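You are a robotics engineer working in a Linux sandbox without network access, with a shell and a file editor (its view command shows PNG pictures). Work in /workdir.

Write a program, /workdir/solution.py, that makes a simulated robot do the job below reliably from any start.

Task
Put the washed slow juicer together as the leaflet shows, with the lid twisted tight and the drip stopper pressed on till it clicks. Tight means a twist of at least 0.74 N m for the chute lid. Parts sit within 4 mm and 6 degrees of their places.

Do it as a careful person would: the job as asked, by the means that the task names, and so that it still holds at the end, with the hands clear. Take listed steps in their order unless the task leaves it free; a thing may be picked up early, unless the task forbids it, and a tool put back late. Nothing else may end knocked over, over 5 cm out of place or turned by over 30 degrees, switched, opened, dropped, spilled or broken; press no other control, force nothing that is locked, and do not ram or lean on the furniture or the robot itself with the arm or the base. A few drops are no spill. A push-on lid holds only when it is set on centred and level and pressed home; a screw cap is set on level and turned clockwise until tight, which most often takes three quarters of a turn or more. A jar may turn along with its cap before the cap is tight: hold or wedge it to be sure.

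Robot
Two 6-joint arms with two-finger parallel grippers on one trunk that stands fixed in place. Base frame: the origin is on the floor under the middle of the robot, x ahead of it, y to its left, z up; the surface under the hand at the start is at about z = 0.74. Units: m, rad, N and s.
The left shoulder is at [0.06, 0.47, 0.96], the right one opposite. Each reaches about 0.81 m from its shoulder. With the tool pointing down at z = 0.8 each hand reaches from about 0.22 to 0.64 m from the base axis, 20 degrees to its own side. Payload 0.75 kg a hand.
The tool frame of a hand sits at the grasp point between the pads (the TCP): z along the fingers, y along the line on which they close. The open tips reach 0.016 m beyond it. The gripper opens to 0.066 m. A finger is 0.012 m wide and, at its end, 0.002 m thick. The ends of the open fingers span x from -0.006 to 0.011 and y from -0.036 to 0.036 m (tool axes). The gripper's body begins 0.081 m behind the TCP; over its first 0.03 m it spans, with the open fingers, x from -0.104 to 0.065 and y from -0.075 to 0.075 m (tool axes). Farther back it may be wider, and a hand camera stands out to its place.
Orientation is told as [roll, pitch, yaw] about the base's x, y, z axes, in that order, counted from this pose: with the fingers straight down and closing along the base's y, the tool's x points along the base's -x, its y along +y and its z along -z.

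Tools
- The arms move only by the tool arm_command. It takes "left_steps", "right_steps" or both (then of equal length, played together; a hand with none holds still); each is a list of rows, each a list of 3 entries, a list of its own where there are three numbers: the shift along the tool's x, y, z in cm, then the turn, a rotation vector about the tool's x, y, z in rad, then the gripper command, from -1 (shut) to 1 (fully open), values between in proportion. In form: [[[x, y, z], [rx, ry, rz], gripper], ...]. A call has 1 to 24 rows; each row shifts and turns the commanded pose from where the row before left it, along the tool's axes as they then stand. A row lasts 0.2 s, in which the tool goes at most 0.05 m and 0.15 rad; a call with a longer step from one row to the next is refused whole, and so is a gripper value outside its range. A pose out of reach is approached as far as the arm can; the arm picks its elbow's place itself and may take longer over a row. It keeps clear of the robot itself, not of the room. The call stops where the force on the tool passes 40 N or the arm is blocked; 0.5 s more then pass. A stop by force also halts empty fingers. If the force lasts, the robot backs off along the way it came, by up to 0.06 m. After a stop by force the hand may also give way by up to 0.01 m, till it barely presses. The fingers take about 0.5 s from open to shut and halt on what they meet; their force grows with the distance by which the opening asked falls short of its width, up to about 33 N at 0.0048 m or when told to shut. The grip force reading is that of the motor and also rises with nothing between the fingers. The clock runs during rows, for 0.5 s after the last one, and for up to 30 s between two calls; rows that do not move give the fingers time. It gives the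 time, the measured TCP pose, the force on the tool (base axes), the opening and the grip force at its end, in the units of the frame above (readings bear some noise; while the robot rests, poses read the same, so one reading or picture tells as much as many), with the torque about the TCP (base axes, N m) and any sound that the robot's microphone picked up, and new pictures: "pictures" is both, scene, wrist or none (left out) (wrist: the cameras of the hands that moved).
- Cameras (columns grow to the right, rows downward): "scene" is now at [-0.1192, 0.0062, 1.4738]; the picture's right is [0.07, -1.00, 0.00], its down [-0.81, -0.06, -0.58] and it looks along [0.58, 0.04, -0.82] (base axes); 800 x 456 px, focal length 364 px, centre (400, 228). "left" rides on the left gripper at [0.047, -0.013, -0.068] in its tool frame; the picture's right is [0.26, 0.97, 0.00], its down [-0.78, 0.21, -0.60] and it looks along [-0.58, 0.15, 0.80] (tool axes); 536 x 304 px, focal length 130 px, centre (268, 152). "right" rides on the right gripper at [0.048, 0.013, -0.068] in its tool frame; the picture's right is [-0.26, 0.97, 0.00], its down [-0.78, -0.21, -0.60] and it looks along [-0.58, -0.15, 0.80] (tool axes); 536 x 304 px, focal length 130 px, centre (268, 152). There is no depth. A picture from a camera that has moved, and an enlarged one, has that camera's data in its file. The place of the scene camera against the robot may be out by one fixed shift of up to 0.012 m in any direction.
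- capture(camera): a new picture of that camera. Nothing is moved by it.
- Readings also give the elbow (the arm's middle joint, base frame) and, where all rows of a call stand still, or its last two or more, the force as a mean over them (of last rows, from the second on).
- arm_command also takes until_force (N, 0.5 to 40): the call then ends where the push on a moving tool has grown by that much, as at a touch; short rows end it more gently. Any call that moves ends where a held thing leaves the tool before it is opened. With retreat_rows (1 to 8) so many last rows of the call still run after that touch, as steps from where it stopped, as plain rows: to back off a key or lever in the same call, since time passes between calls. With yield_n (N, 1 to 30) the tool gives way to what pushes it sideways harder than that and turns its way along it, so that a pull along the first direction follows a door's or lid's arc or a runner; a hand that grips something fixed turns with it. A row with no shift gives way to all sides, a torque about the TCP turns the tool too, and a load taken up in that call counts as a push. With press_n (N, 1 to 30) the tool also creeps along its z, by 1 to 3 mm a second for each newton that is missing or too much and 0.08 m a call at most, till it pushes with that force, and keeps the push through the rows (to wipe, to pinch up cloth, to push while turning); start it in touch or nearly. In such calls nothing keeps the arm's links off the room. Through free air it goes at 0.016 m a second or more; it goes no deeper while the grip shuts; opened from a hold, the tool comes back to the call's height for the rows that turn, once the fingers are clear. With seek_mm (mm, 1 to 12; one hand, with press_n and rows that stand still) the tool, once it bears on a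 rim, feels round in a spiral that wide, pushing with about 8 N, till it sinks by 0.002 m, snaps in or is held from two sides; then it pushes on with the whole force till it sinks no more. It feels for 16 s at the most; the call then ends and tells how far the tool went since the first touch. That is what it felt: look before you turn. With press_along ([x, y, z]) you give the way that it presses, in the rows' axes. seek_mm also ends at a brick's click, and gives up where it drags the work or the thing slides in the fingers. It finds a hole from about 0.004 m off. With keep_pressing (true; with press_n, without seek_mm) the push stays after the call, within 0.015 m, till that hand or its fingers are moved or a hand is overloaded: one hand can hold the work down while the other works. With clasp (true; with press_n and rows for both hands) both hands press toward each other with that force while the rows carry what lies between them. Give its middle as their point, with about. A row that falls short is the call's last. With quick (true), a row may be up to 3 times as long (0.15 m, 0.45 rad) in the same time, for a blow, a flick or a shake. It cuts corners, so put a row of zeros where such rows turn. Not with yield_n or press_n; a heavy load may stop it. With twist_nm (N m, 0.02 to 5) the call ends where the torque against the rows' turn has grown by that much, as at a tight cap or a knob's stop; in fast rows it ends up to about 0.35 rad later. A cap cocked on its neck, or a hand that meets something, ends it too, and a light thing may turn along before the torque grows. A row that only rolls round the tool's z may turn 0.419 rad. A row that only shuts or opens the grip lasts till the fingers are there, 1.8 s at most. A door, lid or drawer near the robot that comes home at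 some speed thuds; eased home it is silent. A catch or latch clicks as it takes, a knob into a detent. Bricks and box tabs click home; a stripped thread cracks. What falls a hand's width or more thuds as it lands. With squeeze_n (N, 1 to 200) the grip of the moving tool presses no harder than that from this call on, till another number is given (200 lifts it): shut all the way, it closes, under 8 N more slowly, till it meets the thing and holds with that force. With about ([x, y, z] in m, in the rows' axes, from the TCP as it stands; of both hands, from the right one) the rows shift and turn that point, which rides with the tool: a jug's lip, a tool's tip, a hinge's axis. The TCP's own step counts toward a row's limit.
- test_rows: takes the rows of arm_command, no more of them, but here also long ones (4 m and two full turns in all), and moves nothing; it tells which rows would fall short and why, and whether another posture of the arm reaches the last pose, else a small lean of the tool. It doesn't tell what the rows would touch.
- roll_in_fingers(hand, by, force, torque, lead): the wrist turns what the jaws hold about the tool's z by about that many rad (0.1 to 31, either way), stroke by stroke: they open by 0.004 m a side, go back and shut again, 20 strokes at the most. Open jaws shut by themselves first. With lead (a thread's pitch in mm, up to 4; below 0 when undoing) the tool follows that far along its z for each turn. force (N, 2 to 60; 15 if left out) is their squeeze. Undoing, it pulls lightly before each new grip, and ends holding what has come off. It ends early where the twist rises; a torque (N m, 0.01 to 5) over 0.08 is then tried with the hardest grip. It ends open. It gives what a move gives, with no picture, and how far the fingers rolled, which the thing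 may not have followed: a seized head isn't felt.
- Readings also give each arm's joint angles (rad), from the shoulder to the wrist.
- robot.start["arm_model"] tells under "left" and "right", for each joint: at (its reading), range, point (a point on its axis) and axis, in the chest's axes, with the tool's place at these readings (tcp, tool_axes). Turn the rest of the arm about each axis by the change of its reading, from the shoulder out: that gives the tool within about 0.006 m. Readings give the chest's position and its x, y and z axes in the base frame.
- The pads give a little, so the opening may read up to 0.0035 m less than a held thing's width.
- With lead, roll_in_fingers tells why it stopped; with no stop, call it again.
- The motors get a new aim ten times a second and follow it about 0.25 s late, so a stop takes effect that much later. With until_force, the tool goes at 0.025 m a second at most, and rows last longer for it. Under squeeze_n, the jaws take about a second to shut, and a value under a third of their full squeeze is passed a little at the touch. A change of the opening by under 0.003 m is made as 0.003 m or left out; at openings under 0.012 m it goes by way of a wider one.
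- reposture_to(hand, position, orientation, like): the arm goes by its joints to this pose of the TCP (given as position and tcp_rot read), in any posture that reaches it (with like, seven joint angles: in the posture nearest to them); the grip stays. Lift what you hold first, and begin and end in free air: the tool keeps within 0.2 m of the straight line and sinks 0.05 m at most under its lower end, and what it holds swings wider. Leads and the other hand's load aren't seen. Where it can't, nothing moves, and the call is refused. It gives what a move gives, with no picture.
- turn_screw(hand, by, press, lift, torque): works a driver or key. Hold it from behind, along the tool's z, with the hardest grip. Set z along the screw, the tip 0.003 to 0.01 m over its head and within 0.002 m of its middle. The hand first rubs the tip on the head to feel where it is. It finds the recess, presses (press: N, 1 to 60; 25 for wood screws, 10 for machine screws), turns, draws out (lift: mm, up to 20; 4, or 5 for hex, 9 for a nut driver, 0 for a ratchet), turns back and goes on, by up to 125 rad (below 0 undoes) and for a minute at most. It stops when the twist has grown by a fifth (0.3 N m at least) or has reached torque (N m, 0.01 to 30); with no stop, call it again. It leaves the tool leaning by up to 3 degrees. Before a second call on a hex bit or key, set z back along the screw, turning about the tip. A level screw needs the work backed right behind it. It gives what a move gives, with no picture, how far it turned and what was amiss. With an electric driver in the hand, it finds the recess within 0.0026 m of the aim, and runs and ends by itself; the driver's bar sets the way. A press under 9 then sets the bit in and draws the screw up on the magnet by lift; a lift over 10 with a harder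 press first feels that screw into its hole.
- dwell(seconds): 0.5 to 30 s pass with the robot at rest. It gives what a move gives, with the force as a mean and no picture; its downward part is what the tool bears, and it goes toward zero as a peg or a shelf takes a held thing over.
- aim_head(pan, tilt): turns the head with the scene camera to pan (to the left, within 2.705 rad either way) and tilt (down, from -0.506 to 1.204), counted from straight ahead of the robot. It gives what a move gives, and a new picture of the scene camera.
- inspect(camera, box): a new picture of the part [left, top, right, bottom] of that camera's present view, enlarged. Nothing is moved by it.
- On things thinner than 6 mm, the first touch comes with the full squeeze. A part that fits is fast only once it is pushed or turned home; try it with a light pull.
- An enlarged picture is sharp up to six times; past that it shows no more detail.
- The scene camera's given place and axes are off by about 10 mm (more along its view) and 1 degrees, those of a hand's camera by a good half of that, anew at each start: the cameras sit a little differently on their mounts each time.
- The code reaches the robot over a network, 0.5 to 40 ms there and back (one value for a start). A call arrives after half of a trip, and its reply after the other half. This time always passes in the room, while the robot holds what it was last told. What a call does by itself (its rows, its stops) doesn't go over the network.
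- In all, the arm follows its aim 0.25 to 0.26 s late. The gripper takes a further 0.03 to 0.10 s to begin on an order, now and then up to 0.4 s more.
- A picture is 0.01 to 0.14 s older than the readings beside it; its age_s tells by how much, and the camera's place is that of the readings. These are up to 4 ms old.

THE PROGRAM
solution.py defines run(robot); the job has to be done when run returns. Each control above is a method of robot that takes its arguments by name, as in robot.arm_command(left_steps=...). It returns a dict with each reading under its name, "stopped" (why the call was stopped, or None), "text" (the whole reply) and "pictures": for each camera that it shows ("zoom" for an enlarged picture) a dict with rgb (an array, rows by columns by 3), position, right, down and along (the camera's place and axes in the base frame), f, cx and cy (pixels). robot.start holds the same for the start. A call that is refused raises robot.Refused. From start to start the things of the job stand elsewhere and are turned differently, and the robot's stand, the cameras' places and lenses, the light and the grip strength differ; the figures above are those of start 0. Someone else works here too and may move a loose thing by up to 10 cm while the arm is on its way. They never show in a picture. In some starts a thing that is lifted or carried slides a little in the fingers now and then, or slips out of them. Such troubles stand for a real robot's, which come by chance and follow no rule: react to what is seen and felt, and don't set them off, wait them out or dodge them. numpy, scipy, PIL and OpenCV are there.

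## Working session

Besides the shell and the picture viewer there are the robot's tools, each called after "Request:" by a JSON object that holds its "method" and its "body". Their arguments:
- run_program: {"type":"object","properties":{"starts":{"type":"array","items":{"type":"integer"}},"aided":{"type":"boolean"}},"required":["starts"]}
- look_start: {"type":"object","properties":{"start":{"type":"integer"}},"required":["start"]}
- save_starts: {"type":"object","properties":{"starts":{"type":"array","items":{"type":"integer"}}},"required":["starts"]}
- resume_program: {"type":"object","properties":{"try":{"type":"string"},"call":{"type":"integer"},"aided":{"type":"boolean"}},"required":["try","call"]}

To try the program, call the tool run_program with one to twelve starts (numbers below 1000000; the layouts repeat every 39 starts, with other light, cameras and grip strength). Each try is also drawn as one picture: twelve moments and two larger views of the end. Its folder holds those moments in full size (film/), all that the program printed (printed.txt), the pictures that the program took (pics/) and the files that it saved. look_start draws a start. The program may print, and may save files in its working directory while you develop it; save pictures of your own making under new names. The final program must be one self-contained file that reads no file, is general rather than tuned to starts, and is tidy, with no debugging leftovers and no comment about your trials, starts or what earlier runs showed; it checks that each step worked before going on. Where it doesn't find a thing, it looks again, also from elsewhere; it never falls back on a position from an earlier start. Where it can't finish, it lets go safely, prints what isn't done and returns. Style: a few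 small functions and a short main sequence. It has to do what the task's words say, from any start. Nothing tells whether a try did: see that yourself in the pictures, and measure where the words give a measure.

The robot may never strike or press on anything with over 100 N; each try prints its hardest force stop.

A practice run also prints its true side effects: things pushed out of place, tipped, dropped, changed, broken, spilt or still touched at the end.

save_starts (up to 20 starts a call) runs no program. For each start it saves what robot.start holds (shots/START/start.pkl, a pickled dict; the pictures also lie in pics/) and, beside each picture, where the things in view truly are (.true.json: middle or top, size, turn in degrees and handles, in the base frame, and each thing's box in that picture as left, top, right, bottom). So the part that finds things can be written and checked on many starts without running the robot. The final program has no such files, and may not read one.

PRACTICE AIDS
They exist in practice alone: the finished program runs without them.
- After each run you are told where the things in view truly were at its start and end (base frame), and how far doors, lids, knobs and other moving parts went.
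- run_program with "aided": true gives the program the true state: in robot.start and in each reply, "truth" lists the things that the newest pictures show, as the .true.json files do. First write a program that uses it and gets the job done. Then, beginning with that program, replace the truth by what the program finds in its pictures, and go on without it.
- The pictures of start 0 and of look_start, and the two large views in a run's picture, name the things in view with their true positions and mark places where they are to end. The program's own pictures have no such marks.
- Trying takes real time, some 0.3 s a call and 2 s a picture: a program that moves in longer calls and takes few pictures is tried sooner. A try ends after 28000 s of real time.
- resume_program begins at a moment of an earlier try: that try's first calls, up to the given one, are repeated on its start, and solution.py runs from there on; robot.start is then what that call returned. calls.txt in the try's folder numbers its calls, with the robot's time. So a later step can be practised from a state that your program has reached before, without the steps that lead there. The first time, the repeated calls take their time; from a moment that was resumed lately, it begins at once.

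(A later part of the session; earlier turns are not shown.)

```bash
cd /workdir && cat src/f_plan.py; cat src/e_arm.py
```

```text
# ---------------------------------------------------------------- planning grasps and ways

# A grip closes on a width at a height of the part, this far (depth) beyond the TCP and this far (low) towards the
# fingers' lower edge. With a radius it pinches the wall. Soft parts are held gently; a snug grip opens only a little.
Grip = collections.namedtuple("Grip", "height width depth leans radius slope cost low soft snug", defaults=[0] * 6)
Hold = collections.namedtuple("Hold", "grip pose away cost")
Plan = collections.namedtuple("Plan", "cost arm hold take put drop")
LOW, HIGH, ANY = range(10, 56, 6), range(30, 76, 5), range(10, 89, 6)
CUP = [Grip(64, 58, 3, ANY), Grip(76, 3, 8, range(5, 36, 6), 27.5, cost=5)]
GRIPS = {
    "pot": CUP,
    "beaker": CUP,
    "sieve": [Grip(22, 58, 11, LOW)],
    "drum": [Grip(67, 3.4, 5, LOW, 57.5, 4.4)],
    "seal": [Grip(6.5, 30, 12.5, range(6, 50, 2), low=2, soft=True)],
    "stopper": [Grip(12, 22, 10.5, ANY, soft=True)],
    "cage": [Grip(61.5, 4, 11, LOW, 52)],
    "basket": [Grip(62.5, 3.4, 11, LOW, 46.7, 4.4), Grip(65.5, 3.4, 13, LOW, 46.9, 4.4, cost=9, snug=True)],
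    "auger": [Grip(67, 17.8, 8, range(15, 81, 5))],
    "lid": [Grip(55, 51, 2, HIGH), Grip(64, 51, 10, range(50, 76, 5), cost=6)],
    "hopper": [Grip(41.5, 3.2, 11, HIGH, 50.4)],
    "pusher": [Grip(80, 29, 6, range(30, 91, 5))],
}
FINGERTIPS = [Grip(0, 0, 16, LOW, low=4.5)]
CHUTE_FOOT = [Grip(16 + 5.9 * math.sin(a * DEG) + 11 * math.cos(a * DEG), 51, 5, [a]) for a in range(15, 61, 5)]

# The steps of the leaflet. A part's place is on another part, at a seat. On the way down the hand halts to look and
# correct: so high, so far back, to within so much. Where the fingers don't fit beside it, a part may slide the last
# bit. Flipped, the hand has its camera on top, from where it sees the shaft through the seal. A part is let go if it
# has come within the leeway: sideways, upward and tilted.
Place = collections.namedtuple("Place", "on seat halts slide spare flips leeway",
                               defaults=(0, 2.5, (0, 1), (4.5, 4, 7)))
PLACES = {
    "pot": Place("base", (*PULP, 12.2), [(24, 0, 5), (10, 0, 1.8)]),
    "beaker": Place("base", (*JUICE, 12.2), [(24, 0, 5), (10, 0, 1.8)]),
    "sieve": Place("beaker", (0, 0, 70.5), [(32, 0, 5), (18, 0, 2)]),
    "drum": Place("base", (0, 0, 121.3), [(75, 0, 3), (45, 0, 2), (12, 0, 1.5)]),
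    "stopper": Place("drum", (*PEG, 25), [(28, 0, 4), (11.5, 0, 1)]),
    "seal": Place("base", (0, 0, 125.5), [(88, 25, 6), (56, 6, 4), (36, 0, 0.8)], 55, 1.2, [1], (3, 16, 16)),
    "cage": Place("drum", (0, 0, 4.2), [(88, 0, 4), (45, 0, 2)], 28),
    "basket": Place("drum", (0, 0, 4.2), [(88, 0, 3), (45, 0, 1.8)], 28),
    "auger": Place("base", (0, 0, 134.5), [(78, 0, 4), (46, 0, 2), (29, 0, 1.3)], 20),
    "lid": Place("drum", (0, 0, 67), [(36, 0, 5), (17, 0, 1.3)]),
    "hopper": Place("lid", (0, 0, 62), [(32, 0, 5), (18, 0, 1.3)]),
    "pusher": Place("hopper", (0, 0, -35), [(92, 22, 6), (56, 0, 1.8)], 20),
}
ON_TABLE = Place(None, None, [(30, 0, 15)])
PAD = 3  # the middle of the pads, in mm along the tool's x
STANDOFF = 60 * MM
ROOMY = 25 * MM
ROUND = spin(Z, np.arange(0, 360, 12) * DEG)


class Room:
    """What stands in an arm's way, as a cloud of points. Farther out than edge, nothing is known."""

    def __init__(self, arm, bodies, edge):
        self.arm, self.edge = arm, edge
        self.points = np.concatenate([apply(body.T, piece.surface((3 if body.name in SHAPES else 15) * MM))
                                      for body in bodies for piece in body.shape])
        self.tree = cKDTree(self.points)
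        self.open_hand = np.concatenate([block.surface(0.01) + (0, side * OPEN / 2, 0) for side, body in
                                         zip((0, 1, -1), (arm.hand, *arm.fingers)) for block in body.shape])

    def trunk_gap(self, q):
        """The robot itself keeps the hand, taken as open and where its joints read, well clear of the trunk."""
        return TRUNK[0].distance(apply(self.arm.links(q, np.zeros(15))[2], self.open_hand)).min() - 6 * MM

    def gap_of(self, block, T, floor=TABLE):
        near = self.points[self.tree.query_ball_point(apply(T, block.middle), block.size + ROOMY)]
        corners = apply(T, block.corners)
        return min(block.distance(apply(inv(T), near)).min(initial=ROOMY),
                   corners[:, 2].min() - floor, self.edge - corners[:, 0].max())

    def gap(self, T, opening, load=None):
        """The least room round the hand at a tool pose; what is far from the tips counts as larger."""
        arm, q = self.arm, self.arm.joints(T)
        gaps = [self.gap_of(block, T) - 5 * MM for block in arm.hand.shape]
        gaps += [self.gap_of(arm.fore.shape[0], arm.links(q)[1]) - 5 * MM, self.trunk_gap(q)]
        for finger, side in zip(arm.fingers, (1, -1)):
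            at = T @ pose((0, side * opening / 2, 0))
            gaps += [self.gap_of(finger.shape[0], at, floor=0), self.gap_of(finger.shape[1], at) - MM]
        if load:
            gaps.append(self.gap_of(hull_of(load.name), T @ load.local))
        return min(gaps)


@functools.cache
def hull_of(name):
    points = np.concatenate([piece.surface(3 * MM) for piece in SHAPES[name]])
    directions = np.concatenate([ring(1, z, 1) for z in (-3, -0.2, 0.2, 3)])
    return Block(points[np.unique((points @ directions.T).argmax(0))] / MM)


def wide(grip):
    """The opening on the way to a part."""
    return min(OPEN, (grip.width + (8 if grip.snug else 20)) * MM)


def loose(grip):
    """The opening that lets a part go."""
    return min(OPEN, (grip.width + (3 if grip.soft else 8)) * MM)


def backed_off(T, hold, by=STANDOFF):
    return T @ pose(by * hold.away)


def holds(grips, headings=(0,), flips=(0, 1)):
    """The tool poses that these grips allow, in the part's own frame."""
    for grip in grips:
        sides, dearer = ((1, -1), 1 / 15) if grip.radius else ((0,), 1 / 30)
        for heading, side, lean, flip in itertools.product(headings, sides, grip.leans, flips):
            T = (spin(Z, heading * DEG) @ pose((0, side * grip.radius * MM, grip.height * MM))
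                 @ spin(X, -side * grip.slope * DEG) @ spin(Y, -lean * DEG) @ DOWN @ spin(Z, flip * np.pi)
                 @ pose((-(PAD + grip.low * (1 - 2 * flip)) * MM, 0, -grip.depth * MM)))
            yield Hold(grip, T, T[2, :3] if grip.radius else -UP, grip.cost + flip / 2 + lean * dearer)


def crowding(gap):
    return 6 * max(1 - gap / 0.015, 0) ** 2 if gap > 2 * MM else np.inf


def taking(room, hold, T):
    """The cost of taking a part with the tool at T. Nothing else may come between the fingers."""
    opening = wide(hold.grip)
    if apply(T, fingertips(opening))[:, 2].min() < TABLE - MM:
        return np.inf, 0
    gap = min(room.gap(backed_off(T, hold, by), opening) for by in (0, 0.02, STANDOFF))
    if gap > 2 * MM and min(room.gap(T, width) for width in np.linspace(hold.grip.width * MM, opening, 4)[:3]) < MM:
        return np.inf, 0
    return crowding(gap), 0


def halted(T, height, back=0, *_):
    """The tool's pose at a halt: so many mm above its end, and so many back towards the wrist."""
    return T + np.pad((height * UP - back * unit(T[..., :3, 2] * [1, 1, 0]))[..., None] * MM,
                      [(0, 0)] * (T.ndim - 2) + [(0, 1), (3, 0)])


def putting(room, hold, T, place):
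    """The cost of setting a part down with the tool at T, and the height in mm from which it must slide home."""
    drop, opening = 0, loose(hold.grip)
    while (gap := room.gap(halted(T, drop), opening)) < place.spare * MM:
        drop += max(1, place.spare - gap / MM)
        if drop > place.slide:
            return np.inf, 0
    gaps = [gap, room.gap(backed_off(halted(T, drop), hold, 0.02), opening)]
    gaps += [room.gap(halted(T, *halt), opening) for halt in place.halts if halt[0] > drop]
    return crowding(min(gaps) + 8 * MM * (place.slide > 0 and min(gaps) > MM)) + drop / 3, drop


def cheapest(poses, strains, judge, most=np.inf):
    best = (np.inf, None, 0)
    for k in np.argsort(strains):
        if strains[k] >= min(best[0] - 0.3, strains.min() + most):
            break
        cost, drop = judge(poses[k])
        if strains[k] + cost < best[0]:
            best = (strains[k] + cost, poses[k], drop)
    return best


def plan_move(rooms, name, here, there, place):
    """The best way to take a part from here to there in one grasp, or None."""
    turns, headings = (ROUND[:1], range(0, 360, 12)) if name == "drum" else (ROUND, [0])
    grips = GRIPS[name]
    if lean_of(there) > 20 * DEG:
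        grips = [grip if grip.radius else grip._replace(leans=range(50, 141, 10)) for grip in grips]
    options = []
    for room, hold in itertools.product(rooms, holds(grips, headings, place.flips)):
        takes, puts, strain = here @ turns @ hold.pose, there @ turns @ hold.pose, room.arm.strain
        at_put = strain(np.array([backed_off(puts, hold), *(halted(puts, *halt) for halt in place.halts)])).max(0)
        at_take = strain(np.array([takes, halted(takes, 40), backed_off(takes, hold)])).max(0)
        options.append((hold.cost + at_take.min() + at_put.min(), room, hold, takes, at_take, puts, at_put))
    best = Plan(np.inf, *[None] * 5)
    for bound, room, hold, takes, at_take, puts, at_put in sorted(options, key=lambda option: option[0]):
        if bound >= best.cost - 0.3:
            break
        put_cost, put, drop = cheapest(puts, at_put, lambda T: putting(room, hold, T, place), best.cost - bound)
        if hold.cost + put_cost + at_take.min() < best.cost:
            take_cost, take, _ = cheapest(takes, at_take, lambda T: taking(room, hold, T))
            if hold.cost + put_cost + take_cost < best.cost:
                best = Plan(hold.cost + put_cost + take_cost, room.arm, hold, take, put, drop)
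    return best if best.arm else None


def plan_touch(rooms, grips, point, sweep=(0,)):
    """The best arm and hold to work at a point, with the tool's poses while it turns there through a sweep."""
    best = Plan(np.inf, *[None] * 5)
    for room, hold in itertools.product(rooms, holds(grips)):
        strokes = pose(point) @ ROUND[:, None] @ spin(Z, np.array(sweep)) @ hold.pose
        strains = room.arm.strain(np.array([strokes, backed_off(strokes, hold, 0.04)])).max((0, 2)) + hold.cost
        strains[np.ptp(room.arm.joints(strokes), axis=1).max(1) > 2.5] = np.inf
        if strains.min() < best.cost:
            opening = wide(hold.grip) if hold.grip.width else 0
            cost, stroke, _ = cheapest(strokes, strains, lambda poses: (
                crowding(min(room.gap(T, opening) for T in poses[::2]) + 2 * MM), 0))
            if cost < best.cost:
                best = Plan(cost, room.arm, hold, stroke, None, 0)
    if not best.arm:
        raise Trouble("neither hand gets there")
    return best


def raised(arm, q, by):
    """The same tool pose higher up, drawn in as far as the reach asks."""
    T = shifted(arm.links(q)[2], by * UP)
    wrist = arm.wrist(T)
    excess = np.linalg.norm(wrist[:2]) - math.sqrt(max(REACH ** 2 - wrist[2] ** 2, 0.01))
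    return arm.joints(shifted(T, -max(excess, 0) * unit(wrist * [1, 1, 0]))).clip(LOWEST, HIGHEST) if by else q


def plan_way(room, goal):
    """Joint readings that lead the hand, and what it holds, clear of everything to a goal."""
    arm = room.arm
    ends = arm.links(np.array([arm.q, goal]))[2]
    opening = max(arm.width, 0 if arm.held else arm.opening)
    at_ends = np.array([room.gap(T, opening, arm.held) for T in ends])

    @functools.cache
    def clear(a, b, care):
        for T in RANDOM.permutation(arm.links(np.linspace(a, b, 3 + int(np.abs(np.subtract(a, b)).sum() / 0.1)))[2]):
            away = np.linalg.norm((ends - T)[:, :3, 3], axis=1)
            if room.gap(T, opening, arm.held) < min(0.018 * care, *(at_ends - 1.5 * MM / care + 0.1 * care * away)):
                return False
        return True

    up, down = ([raised(arm, q, by) for by in (0, 0.03, 0.07, 0.12, 0.2, 0.3)] for q in (arm.q, goal))
    ways = [(up[:a + 1], down[b::-1]) for a, b in sorted(itertools.product(range(6), repeat=2), key=sum)]
    detours = [(a + [(raised(arm, (a[-1] + b[0]) / 2, 0.1) + RANDOM.normal(0, 0.4, 6)).clip(LOWEST, HIGHEST)], b)
               for a, b in ways * 2]
    for care, tries in ((1, ways), (0.5, ways), (0.5, detours), (0.25, ways + detours)):
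        for a, b in tries:
            way = [tuple(q) for q in a + b]
            if all(clear(a, b, care) for a, b in zip(way, way[1:])):
                return np.array(way[1:])
    raise Trouble(f"the {arm.name} arm finds no free way")
# ---------------------------------------------------------------- the arms

ELBOW, FOREARM, HAND = np.array([0.05955, 0, 0.3]), 0.3, 0.1998
REACH = 0.597  # of the wrist from the shoulder
LOWEST = np.array([-2.9, -1.7, 0.1, -2.95, 0.25, -2.95])  # joint angles that plans keep within
HIGHEST = np.array([2.9, 1.17, 2.75, 2.95, 2.1, 2.95])
SLACK = np.array([5.2, 11, 7.5, 1.5, 1.5, 3.5]) * 1e-3  # how far friction holds each joint behind its aim
MISREAD = np.r_[np.array([1, 0.8, 1.2, 1.6, 2.2, 2.2]) * DEG, 0.01, 0.01, 0.004]  # joints, then the shoulder's place
WANDER = np.array([0.15, 0.25, 0.3, 0.5, 0.5, 0.5]) * DEG  # the share of it that changes with the posture
STIFFNESS = np.array([170, 210, 205, 30, 82, 18])  # of the joints, in N m a radian
DOWN = np.diag([-1.0, 1, -1, 1])
OPEN = 66 * MM


class Trouble(Exception):
    """A step did not go as planned."""


class Stopped(Trouble):
    """The robot ended a move early."""


class Arm:
    """One arm. Its joints read a little wrong; by how much is learnt from what the cameras see."""

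    def __init__(self, robot, name, side):
        self.robot, self.name, self.side = robot, name, side
        self.shoulder = np.array([0.06, 0.47 * side, 0.96])
        self.error = np.zeros(15)
        self.doubt = np.diag(np.r_[WANDER, MISREAD] ** 2)
        self.upper, self.fore = (Frame(shape=shape) for shape in LINK_SHAPES)
        self.hand = Frame(shape=hand_shape(side))
        self.fingers = [Frame(parent=self.hand, shape=finger_shape(s)) for s in (1, -1)]
        self.bodies = [self.upper, self.fore, self.hand, *self.fingers]
        self.lead, self.opening, self.q, self.held, self.hold = np.zeros(6), OPEN, None, None, None
        self.heard = ""
        self.read(robot.start)
        self.camera = Frame(inv(self.reading) @ camera_pose(robot.start["pictures"][name]), self.hand)

    def links(self, q, error=None):
        """Poses of upper arm, forearm and tool at these joint readings."""
        error = self.error if error is None else error
        q = np.moveaxis(q + error[:6] + error[6:12], -1, 0)
        upper = pose(self.shoulder + error[12:]) @ spin(Z, q[0]) @ spin(Y, q[1])
        fore = upper @ pose(ELBOW) @ spin(Y, q[2])
        return upper, fore, fore @ pose(FOREARM * UP) @ spin(Z, q[3]) @ spin(Y, q[4]) @ spin(Z, q[5]) @ pose(HAND * UP)

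    def wrist(self, T):
        return T[..., :3, 3] - HAND * T[..., :3, 2] - self.shoulder - self.error[12:]

    def joints(self, T, error=None):
        """Joint readings that put the tool at these poses, or as near as it gets."""
        error = self.error if error is None else error
        x, y, z = np.moveaxis(self.wrist(T) + self.error[12:] - error[12:], -1, 0)
        upper, crook = np.linalg.norm(ELBOW), math.atan2(ELBOW[0], ELBOW[2])
        bend = np.arccos(np.clip((x * x + y * y + z * z - upper ** 2 - FOREARM ** 2) / (2 * upper * FOREARM), -1, 1))
        pitch = np.arctan2(np.hypot(x, y), z) - np.arctan2(FOREARM * np.sin(bend), upper + FOREARM * np.cos(bend))
        M = spin(Y, -pitch - bend) @ spin(Z, -np.arctan2(y, x)) @ T
        q = [np.arctan2(y, x), pitch - crook, bend + crook, np.arctan2(M[..., 1, 2], M[..., 0, 2]),
             np.arccos(np.clip(M[..., 2, 2], -1, 1)), np.arctan2(M[..., 2, 1], -M[..., 2, 0])]
        return np.stack(q, -1) - error[:6] - error[6:12]

    def strain(self, T):
        """How awkward these tool poses are; infinite where the arm cannot take them."""
        q, spare = self.joints(T), REACH - np.linalg.norm(self.wrist(T), axis=-1)
        margin = np.minimum(q - LOWEST, HIGHEST - q).min(-1)
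        cost = 3 * np.maximum(1 - spare / 0.02, 0) ** 2 + 3 * np.maximum(1 - margin / 0.25, 0) ** 2
        return np.where((spare > 0) & (margin > 0), cost + 0.15 * (q[..., [3, 5]] ** 2).sum(-1), np.inf)

    def read(self, reply):
        rotation = Rotation.from_euler("xyz", reply[self.name + "_tcp_rot"]).as_matrix()
        self.reading = pose(reply[self.name + "_position"], rotation) @ DOWN
        self.width, self.reply = reply[self.name + "_grip_width"], reply
        self.heard += reply["text"].partition("heard:")[2]
        q = self.joints(self.reading, np.zeros(15))
        keep = 1 if self.q is None else math.exp(-np.linalg.norm(q - self.q) / 1.5)
        fade = np.r_[np.full(6, keep), np.ones(9)]
        self.q, self.error = q, self.error * fade
        self.doubt = self.doubt * np.outer(fade, fade) + np.diag(np.r_[(1 - keep ** 2) * WANDER ** 2, np.zeros(9)])
        self.pose_bodies()

    def pose_bodies(self):
        self.upper.local, self.fore.local, self.hand.local = self.links(self.q)
        for finger, side in zip(self.fingers, (1, -1)):
            finger.local = pose((0, side * self.width / 2, 0))

    def sensitivity(self):
        """How the tool's pose, in its own axes, depends on each of the errors."""
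        back = inv(self.links(self.q)[2])
        return np.array([untwist(back @ self.links(self.q, self.error + d)[2]) for d in np.eye(15) * 1e-4]).T * 1e4

    def hand_doubt(self):
        H = self.sensitivity()
        return H @ self.doubt @ H.T + spread(0.4, 0.15)

    def learn(self, doubt_left):
        """The hand's frame has been fitted to pictures: take that into the errors."""
        H, before = self.sensitivity(), self.hand_doubt()
        seen = self.hand.local
        gain = self.doubt @ H.T @ np.linalg.inv(before)
        self.error = self.error + gain @ untwist(inv(self.links(self.q)[2]) @ seen)
        self.doubt = self.doubt - gain @ (before - doubt_left) @ gain.T
        self.error[:6] += wrap(self.joints(seen) - self.q)
        self.pose_bodies()

    def command(self, aims, **options):
        """Send the rows that lead from each aim (joint readings) to the next."""
        grip = float(np.clip(2 * self.opening / OPEN - 1, -1, 1))
        poses, rows = self.links(np.array(aims), np.zeros(15))[2], []
        for A, B in zip(poses, poses[1:]):
            count = 1 + int((np.linalg.norm(untwist(inv(A) @ B).reshape(2, 3), axis=1) / [0.049, 0.148]).max())
            for k in range(count):
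                step = untwist(inv(between(A, B, k / count)) @ between(A, B, (k + 1) / count)).round(7)
                rows.append([(100 * step[:3]).tolist(), step[3:].tolist(), grip])
        for first in range(0, len(rows), 24):
            self.read(self.robot.arm_command(**{self.name + "_steps": rows[first:first + 24]}, **options))
            if self.reply["stopped"]:
                self.lead = np.zeros(6)
                raise Stopped(f"the {self.name} arm was stopped: {self.reply['stopped']}")
        self.lead = aims[-1] - self.q
        if "out of reach" in self.reply["text"]:
            self.lead = self.lead.clip(-SLACK, SLACK)

    def relax(self):
        self.command([self.q + self.lead, self.q])

    def set_opening(self, opening, **options):
        self.opening = opening
        self.command([self.q + self.lead] * 3, **options)

    def give(self, q):
        """How far beyond these readings the joints are aimed for each newton that the fingertips push down."""
        tips = (self.links(q[..., None, :] + 1e-4 * np.eye(7, 6))[2] @ [0.004, 0, 0.016, 1])[..., 2]
        return (tips[..., 6:] - tips[..., :6]) * 1e4 / STIFFNESS

    def bear_down(self, q, newtons):
        aim = q + newtons * self.give(q)
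        self.command([*np.linspace(self.q + self.lead, aim, 6), aim])

    def follow(self, way, pace=1.0, touching=False, push=0, **options):
        """Move through joint readings, each aim leading its joint by what friction holds it back."""
        way = np.concatenate([[self.q], *(np.linspace(a, b, 2 + int(np.abs(b - a).max() / 0.03))[1:]
                                          for a, b in zip([self.q, *way], way))])
        poses = self.links(way)[2]
        moves = np.array([untwist(inv(A) @ B) for A, B in zip(poses, poses[1:])]).reshape(-1, 2, 3)
        effort = np.c_[np.linalg.norm(moves, axis=2) / [0.042, 0.13], np.abs(np.diff(way, axis=0)) / 0.2].max(1)
        effort = np.r_[0, np.cumsum(effort / pace + 1e-9)]
        calls = math.ceil(effort[-1] / 21)
        count = math.ceil(effort[-1] / calls + min(effort[-1], 2))
        speed = np.minimum(3, np.minimum(np.arange(count, 0, -1), np.arange(count) + 1))
        for call in range(calls):
            marks = (call + np.r_[0, np.cumsum(speed)] / speed.sum()) * effort[-1] / calls
            stops = np.array([np.interp(marks, effort, joint) for joint in way.T]).T
            leads = SLACK * np.clip(np.diff(stops, axis=0) / 2e-4, -1, 1)
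            self.command([self.q + self.lead, *(stops[1:] + leads + push * self.give(stops[1:]))], **options)
            if not touching:
                expected = np.where(np.abs(leads[-1]) == SLACK, leads[-1], self.lead.clip(-SLACK, SLACK))
                self.lead += (expected - self.lead) * min(0.3 + 0.05 * effort[-1] * pace, 0.8)
        if not touching and self.miss(poses[-1]) > 0.025:
            self.relax()
            raise Trouble(f"something holds the {self.name} arm back")

    def weights(self):
        """What counts in a miss of the tool: the foot of a held part, and sideways more than up or down."""
        foot = self.held.local[:3, 3] if self.held else np.zeros(3)
        shift = np.diag([1, 1, 0.6]) @ self.hand.T[:3, :3] @ np.c_[np.eye(3), np.cross(np.eye(3), foot).T]
        return np.r_[shift, 0.04 * np.eye(6)[3:]]

    def miss(self, target):
        return np.linalg.norm(self.weights() @ untwist(inv(self.hand.T) @ target))

    def trim(self, target, within, tries=4, **options):
        """Correct a small miss. The big joints move in jerks, so they are used only where it pays."""
        for _ in range(tries):
            if self.miss(target) < within:
                break
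            J, d = self.weights() @ self.sensitivity()[:, :6], self.weights() @ untwist(inv(self.hand.T) @ target)
            choices = []
            for big in itertools.product((0, 1), repeat=3):
                used = J * [*big, 1, 1, 1]
                step = np.linalg.solve(used.T @ used + 0.012 ** 2 * np.eye(6), used.T @ d)
                step /= max(1, np.abs(step).max() / 0.08)
                choices.append((np.sum((J @ step - d) ** 2) + sum(big) * 0.8 * MM ** 2, step))
            self.follow([self.q + min(choices, key=lambda choice: choice[0])[1]], 0.5, **options)
        return self.miss(target) < within

    def glide(self, *targets, pace=0.5, **options):
        """Move the tool in straight lines through poses."""
        way = self.joints(np.array([between(A, B, share) for A, B in zip((self.hand.T, *targets), targets)
                                    for share in np.linspace(0, 1, 5)[1:]]))
        if np.abs(np.diff([self.q, *way], axis=0)).max() > 0.6:
            raise Trouble(f"the {self.name} arm has no straight way there")
        self.follow(way, pace, **options)
```

```bash
cd /workdir && cat src/c_vision.py; sed -n 1,200p src/a_geom.py | sed -n 55,100p; cat dev/main_log.py; cat dev/nearplan.py; cat dev/caught.py
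```

```text
# ---------------------------------------------------------------- fitting shapes to pictures

BINS = 12  # edge directions told apart
TRUST = 0.5  # weight of one edge point, since neighbours err together


class View:
    """A picture, the frame of its camera, and for each pixel and direction the nearest edge."""

    def __init__(self, picture, camera, blockers=(), columns=(0, None)):
        self.rgb, self.f = picture["rgb"][:, slice(*columns)].copy(), picture["f"]
        self.centre = np.array([picture["cx"] - columns[0], picture["cy"]]) - 0.5
        self.size = np.array(self.rgb.shape[1::-1])
        self.camera, self.blockers = camera, list(blockers)
        self.find_edges()

    def find_edges(self, within=True):
        image = cv2.GaussianBlur(self.rgb.astype(np.float32), (0, 0), 0.9)
        gx, gy = (cv2.Scharr(image, -1, k, 1 - k, scale=1 / 32) for k in (1, 0))
        xx, yy, xy = (gx * gx).sum(2), (gy * gy).sum(2), (gx * gy).sum(2)
        strength = np.sqrt(np.hypot(xx - yy, 2 * xy) / 3)
        angle = np.arctan2(2 * xy, xx - yy) / 2
        v, u = np.indices(strength.shape, np.float32)
        c, s = np.cos(angle), np.sin(angle)
        ahead, behind = (cv2.remap(strength, u + k * c, v + k * s, cv2.INTER_LINEAR) for k in (1, -1))
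        aside = np.minimum(*(cv2.remap(strength, u + k * c, v + k * s, cv2.INTER_LINEAR) for k in (3, -3)))
        gain = 11 / np.sqrt(image.mean(2) + 12)
        crisp = gain * (strength - aside) / max(1.0, 1.8 * np.percentile((gain * strength)[::3, ::3], 40))
        edge = (strength >= ahead) & (strength > behind) & (crisp > 1) & within
        edge[:2], edge[-2:], edge[:, :2], edge[:, -2:] = False, False, False, False
        offset = (ahead - behind) / (2 * (2 * strength - ahead - behind) + 1e-6)
        self.nearest, self.first = np.zeros((BINS,) + edge.shape, np.uint16), np.zeros(BINS, int)
        found, count = [np.array([[-1e4, -1e4, 0]], np.float32)], 0
        for k in range(BINS):
            mine = edge & (np.abs(wrap(2 * (angle - k * np.pi / BINS))) < 2 * 16 * DEG)
            if mine.any():
                self.nearest[k], self.first[k] = cv2.distanceTransformWithLabels(
                    (~mine).astype(np.uint8), cv2.DIST_L2, 5, labelType=cv2.DIST_LABEL_PIXEL)[1], count
                found.append(np.c_[u[mine] + offset[mine] * c[mine], v[mine] + offset[mine] * s[mine],
                                   np.clip(crisp[mine] / 2.5, 0, 1)])
                count += mine.sum()
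        self.found = np.concatenate(found).astype(np.float32)

    def since(self, earlier, blockers):
        """This view with only those edges that lie where it differs from an earlier one."""
        now, then = (cv2.GaussianBlur(view.rgb.astype(np.float32), (0, 0), 2) for view in (self, earlier))
        changed = np.abs(now - then).max(2) > 7 + 0.06 * then.max(2)
        news = copy.copy(self)
        news.blockers = blockers
        news.find_edges(cv2.dilate(changed.astype(np.uint8), np.ones((5, 5))) > 0)
        return news

    def project(self, points):
        x = apply(inv(self.camera.T), points)
        return self.f * x[..., :2] / np.maximum(x[..., 2:], 1e-3) + self.centre

    def inside(self, uv, margin=3):
        return ((uv > margin) & (uv < self.size - 1 - margin)).all(-1)

    def misses(self, uv, normal):
        """For model points: the way to the nearest like edge along the normal, its distance and strength."""
        k = np.rint(np.arctan2(normal[..., 1], normal[..., 0]) * BINS / np.pi).astype(int) % BINS
        pixel = np.clip(np.rint(uv), 0, self.size - 1).astype(int)
        hit = self.found[self.first[k] + self.nearest[k, pixel[..., 1], pixel[..., 0]]]
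        du, dv = hit[..., 0] - uv[..., 0], hit[..., 1] - uv[..., 1]
        across = du * normal[..., 0] + dv * normal[..., 1]
        along = np.maximum(np.abs(dv * normal[..., 0] - du * normal[..., 1]) - 1.5, 0)
        return across, np.hypot(across, along), hit[..., 2]

    def outline(self, body, others=(), step=5.0, alone=False):
        """The visible edge points of a body in the world, with their tangents."""
        T, eye = body.T, self.camera.p
        spacing = step * max(np.linalg.norm(eye - T[:3, 3]), 0.08) / self.f
        pieces = [piece.edges(apply(inv(T), eye), spacing) for piece in body.shape]
        points, tangents = (np.concatenate([np.zeros((0, 3))] + [p for piece in pieces for p in piece[k]])
                            for k in (0, 1))
        points, tangents = apply(T, points), tangents @ T[:3, :3].T
        keep = self.inside(self.project(points)) & ((points - eye) @ self.camera.T[:3, 2] > 0.02)
        points, tangents = points[keep], tangents[keep]
        for other in [body] if alone else dict.fromkeys([body, *others, *self.blockers]):
            back = inv(other.T)
            for piece in other.shape:
                keep = ~piece.hides(apply(back, eye), apply(back, points))
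                points, tangents = points[keep], tangents[keep]
        return points, tangents

    def normals(self, points, tangents):
        t = unit(self.project(points + 1e-4 * tangents) - self.project(points))
        return np.stack([t[..., 1], -t[..., 0]], -1)

    def meets(self, body, **options):
        """For each visible edge point of a body: the distance to the nearest like edge, and its strength."""
        points, tangents = self.outline(body, **options)
        return self.misses(self.project(points), self.normals(points, tangents))[1:]


class Contour:
    """The edge points of some bodies in one view, and how they move with the free frames."""

    def __init__(self, view, bodies, free):
        uv, normal, motion, self.owner = [], [], [], []
        camera = view.camera.T
        for body in bodies:
            points, tangents = view.outline(body, bodies)
            x = apply(inv(camera), points)
            lens = np.zeros((len(x), 2, 3))
            lens[:, 0, 0] = lens[:, 1, 1] = 1
            lens[:, :, 2] = -x[:, :2] / x[:, 2:]
            lens = lens @ camera[:3, :3].T * (view.f / x[:, 2])[:, None, None]
            columns = []
            for frame in free:
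                sign = (frame in body.chain()) - (frame in view.camera.chain())
                axes = sign * frame.T[:3, :3]
                swing = np.cross(axes.T[None], (points - frame.p)[:, None]).transpose(0, 2, 1)
                columns += [lens @ axes, lens @ swing]
            uv.append(view.project(points)), normal.append(view.normals(points, tangents))
            motion.append(np.concatenate(columns, 2))
            self.owner += [body] * len(points)
        self.view, self.uv, self.normal, self.motion = view, *map(np.concatenate, (uv, normal, motion))

    def misses(self, changes, every=1):
        motion = self.motion[::every]
        moved = (changes @ motion.reshape(-1, motion.shape[2]).T).reshape(len(changes), -1, 2)
        return self.view.misses(self.uv[::every] + moved, self.normal[::every])


def agreement(distance, strength, scale):
    return strength / (1 + (distance / scale) ** 2) ** 2


def descend(contours, changes, prior, offset, scales):
    """Robust Gauss-Newton steps from many starting points at once. Returns the best end and its information."""
    rows = np.concatenate([np.einsum("ni,nik->nk", c.normal, c.motion) for c in contours])
    for scale in scales:
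        across, distance, strength = (np.concatenate(v, 1) for v in zip(*(c.misses(changes) for c in contours)))
        weight = agreement(distance, strength, scale)
        weighted = rows.T[None] * (TRUST * weight / scale ** 2)[:, None]
        information = weighted @ rows + prior
        pull = (weighted @ across[..., None])[..., 0] - (changes + offset) @ prior
        changes = changes + np.linalg.solve(information, pull[..., None])[..., 0]
    score = weight.sum(1) - 1.5 * (((changes + offset) @ prior) * (changes + offset)).sum(1)
    return changes[score.argmax()], information[score.argmax()]


def fit(sights, free, search=True):
    """Move the free frames (frame: covariance along its axes) until the bodies match the pictures.
    sights lists (view, bodies). Returns the share of each body's edges that was found, and the covariance left."""
    covariance = block_diag(*free.values())
    prior = np.linalg.inv(covariance)
    before = {frame: frame.local for frame in free}
    for scales in ([8, 6, 4, 4, 3, 2, 2, 1.5], [3, 2, 2, 1.5, 1.5], [1.5, 1.2, 1.2])[0 if search else 1:]:
        contours = [c for c in (Contour(view, bodies, free) for view, bodies in sights if bodies) if len(c.uv)]
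        count = sum(len(c.uv) for c in contours)
        if count < 12:
            return collections.defaultdict(float), covariance
        offset = np.concatenate([untwist(inv(before[frame]) @ frame.local) for frame in free])
        changes = np.zeros((1, len(prior)))
        if scales[0] > 3:
            tries = RANDOM.normal(size=(3000, len(prior))) @ np.linalg.cholesky(covariance).T
            tries *= RANDOM.uniform(0.3, 1.4, (len(tries), 1))
            score = np.concatenate([sum(agreement(*c.misses(some, 1 + count // 250)[1:], 8).sum(1) for c in contours)
                                    for some in np.split(tries, 10)])
            changes = np.r_[changes, tries[np.argsort(-score)[:30]]]
        best, information = descend(contours, changes, prior, offset, scales)
        for frame, change in zip(free, best.reshape(-1, 6)):
            frame.local = frame.local @ twist(change)
    found = collections.defaultdict(list)
    for c in contours:
        for body, near in zip(c.owner, c.misses(best[None])[1][0] < 1.3):
            found[body].append(near)
    shares = {body: sum(near) / max(len(near), 20) for body, near in found.items()}
    return collections.defaultdict(float, shares), np.linalg.inv(information)


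def camera_pose(picture):
    u, _, v = np.linalg.svd(np.c_[picture["right"], picture["down"], picture["along"]])
    return pose(picture["position"], u @ v)


def wrap(a):
    return (a + np.pi) % (2 * np.pi) - np.pi


def yaw_of(T):
    return math.atan2(T[1, 0] - T[0, 1], T[0, 0] + T[1, 1])


def lean_of(T):
    return math.acos(np.clip(T[2, 2], -1, 1))


def between(A, B, share):
    return pose(A[:3, 3] + share * (B - A)[:3, 3], A[:3, :3] @ turn(share * untwist(inv(A) @ B)[3:]))


def spread(mm, degrees):
    """The covariance of a pose, from its spreads along and about the three axes."""
    return np.diag(np.r_[np.ones(3) * mm * MM, np.ones(3) * degrees * DEG] ** 2 + 1e-14)


class Frame:
    """A pose relative to a parent frame; it may carry a shape."""

    def __init__(self, local=np.eye(4), parent=None, shape=(), name=""):
        self.local, self.parent, self.shape, self.name = local.copy(), parent, shape, name

    @property
    def T(self):
        return self.parent.T @ self.local if self.parent else self.local

    @property
    def p(self):
        return self.T[:3, 3]

    def chain(self):
        return [self] + (self.parent.chain() if self.parent else [])

    def attach(self, parent):
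        self.local, self.parent = (inv(parent.T) @ self.T if parent else self.T), parent
_run,_fit_part,_survey,_cal,_Scene=run,fit_part,survey,Scene.calibrate_head,Scene
def fit_part(scene,name):
    if TODO and name not in TODO or name in SKIP: return
    save_state(scene,name); _fit_part(scene,name); log('DONE',name,misfit(scene.parts[name],scene.seat(name)),'| true',tr(name))
def cal(scene):
    global QUIET
    log('found',list(scene.parts)); h=scene.head.local; _cal(scene); QUIET=False; log('head',untwist(inv(h)@scene.head.local)/([MM]*3+[DEG]*3))
    for p in scene.parts.values(): log(est(p),'| true',tr(p.name))
Scene.calibrate_head=cal
SKIP=[]
def run(robot):
    global TR,QUIET,Scene,survey
    TR=robot=Traced(robot); QUIET=not RESUME
    try:
        if RESUME:
            path=find_state(robot,RESUME); scene=load_state(robot,path); Scene=lambda r:scene; survey=lambda s:None
            SKIP.extend(list(PLACES)[:list(PLACES).index(RESUME)])
        _run(robot)
        if robot.start.get('truth'): robot.inspect(camera='scene',box=[250,80,560,257]); log('END',' | '.join(n+' '+str(tr(n)) for n in SHAPES))
        log('cpu %.0f'%time.process_time())
    except Exception:
        log(traceback.format_exc()); print(traceback.format_exc()[-600:])
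from lib import *
import types
def load(run,name):
    S=pickle.load(open(f'/workdir/runs/{run}/state_{name}.pkl','rb')); st=pickle.load(open('/workdir/shots/0/start.pkl','rb'))
    scene=Scene(types.SimpleNamespace(start=st)); scene.parts={k:Frame(T,shape=SHAPES[k],name=k) for k,T in S['parts'].items()}
    for k,v in S.get('parents',{}).items(): scene.parts[k].attach(scene.parts[v])
    for a,d in zip(scene.arms,S['arms']):
        a.camera.local=d.pop('cam'); vars(a).update(d); a.pose_bodies()
    return scene,S
def tell(scene,part):
    t0=time.process_time(); keep={p:p.local for p in scene.parts.values()}; r=''
    try:
        for _ in range(4):
            o,p,seat,place=plan_part(scene,part); r+='%s>%s-%s%.0ff%d '%(o.name[:4],'seat' if place is not ON_TABLE else 'table',p.arm.name[0],180-lean_of(p.hold.pose)/DEG,p.hold.pose[2,0]>0)
            o.local=seat
            if place is not ON_TABLE: break
    except Trouble: r+='NONE'
    for p,l in keep.items(): p.local=l
    return '%s(%.0fs)'%(r,time.process_time()-t0)
if __name__=='__main__':
  name=sys.argv[1]
  for run in ('023_start50',):
    scene,S=load(run,name); off=apply(scene.parts['basket'].T,(0,0,0))[:2]-S['truth']['basket']['centre'][:2]
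    part=scene.parts.setdefault(name,Frame(shape=SHAPES[name],name=name)); print(run,off*1e3)
    for y in (.231,.144):
        out=[]
        for x in (.195,.205,.225):
            part.local=pose(np.r_[np.array([x,y])+off,TABLE]); out.append(tell(scene,part))
        print(y,out,flush=True)
from nearplan import *
for run in ('025_start81','025_start86','023_start55'):
    scene,S=load(run,'basket'); part=scene.parts['basket']; seat=scene.seat('basket')
    print(run,'table',tell(scene,part),flush=True)
    for a in (0,90,180,270):
        for r,z,t in((5,11.3,1.2),):
            part.local=seat@spin(Z,a*DEG)@pose((r*MM,0,z*MM))@spin(Y,-t*DEG)
            t0=time.process_time(); p=plan_move(scene.rooms(part),'basket',part.T,seat,PLACES['basket'])
            print(' ',a,r,z,t,p and '%s lean %.0f snug %d cost %.1f drop %.0f'%(p.arm.name,180-lean_of(p.hold.pose)/DEG,p.hold.grip.snug,p.cost,p.drop),'%.0fs'%(time.process_time()-t0),flush=True)
```

```bash
cd /workdir && ls runs | tail -15; ls runs/028_start117 | head -40; ls runs/028_start117/pics | tail -30; tail -40 runs/028_start117/calls.txt | cut -c1-200
```

```text
027_start87
027_start91
027_start92
027_start94
027_start96
028_start117
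028_start120
028_start123
028_start125
028_start127
028_start128
028_start129
028_start132
028_start134
028_start97
calls.txt
film
film.png
fit026.jpg
fit032.jpg
fit036.jpg
fit039.jpg
fit041.jpg
fit046.jpg
fit049.jpg
fit052.jpg
fit061.jpg
fit066.jpg
fit070.jpg
fit073.jpg
fit076.jpg
fit078.jpg
fit085.jpg
fit088.jpg
fit092.jpg
fit095.jpg
fit101.jpg
fit106.jpg
fit110.jpg
fit113.jpg
fit116.jpg
fit118.jpg
fit124.jpg
fit127.jpg
fit130.jpg
fit134.jpg
fit139.jpg
fit143.jpg
fit146.jpg
fit149.jpg
fit151.jpg
fit157.jpg
fit160.jpg
fit165.jpg
fit168.jpg
729_zoom.json
729_zoom.png
730_zoom.json
730_zoom.png
734_zoom.json
734_zoom.png
735_zoom.json
735_zoom.png
736_zoom.json
736_zoom.png
739_zoom.json
739_zoom.png
740_zoom.json
740_zoom.png
741_zoom.json
741_zoom.png
745_zoom.json
745_zoom.png
746_zoom.json
746_zoom.png
747_zoom.json
747_zoom.png
749_zoom.json
749_zoom.png
750_zoom.json
750_zoom.png
751_zoom.json
751_zoom.png
752_zoom.json
752_zoom.png
653 1319.0 s arm_command
654 1321.6 s arm_command
655 1321.7 s inspect
656 1321.8 s inspect
657 1322.3 s inspect
658 1351.3 s arm_command
659 1355.2 s arm_command
660 1355.2 s inspect
661 1355.3 s inspect
662 1355.8 s inspect
663 1385.1 s arm_command
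664 1388.9 s arm_command
665 1389.0 s inspect
666 1389.1 s inspect
667 1389.6 s inspect
668 1418.9 s arm_command
669 1422.3 s arm_command
670 1422.3 s inspect
671 1422.4 s inspect
672 1422.8 s inspect
673 1450.3 s arm_command
674 1453.8 s arm_command
675 1453.8 s inspect
676 1453.9 s inspect
677 1454.3 s inspect
678 1483.3 s arm_command
679 1485.1 s arm_command
680 1485.1 s inspect
681 1485.2 s inspect
682 1485.4 s inspect
683 1511.2 s arm_command
684 1513.0 s arm_command
685 1513.0 s inspect
686 1513.1 s inspect
687 1513.4 s inspect
688 1541.3 s arm_command
689 1541.3 s inspect
690 1541.3 s inspect
691 1561.5 s inspect
692 1561.8 s inspect
```

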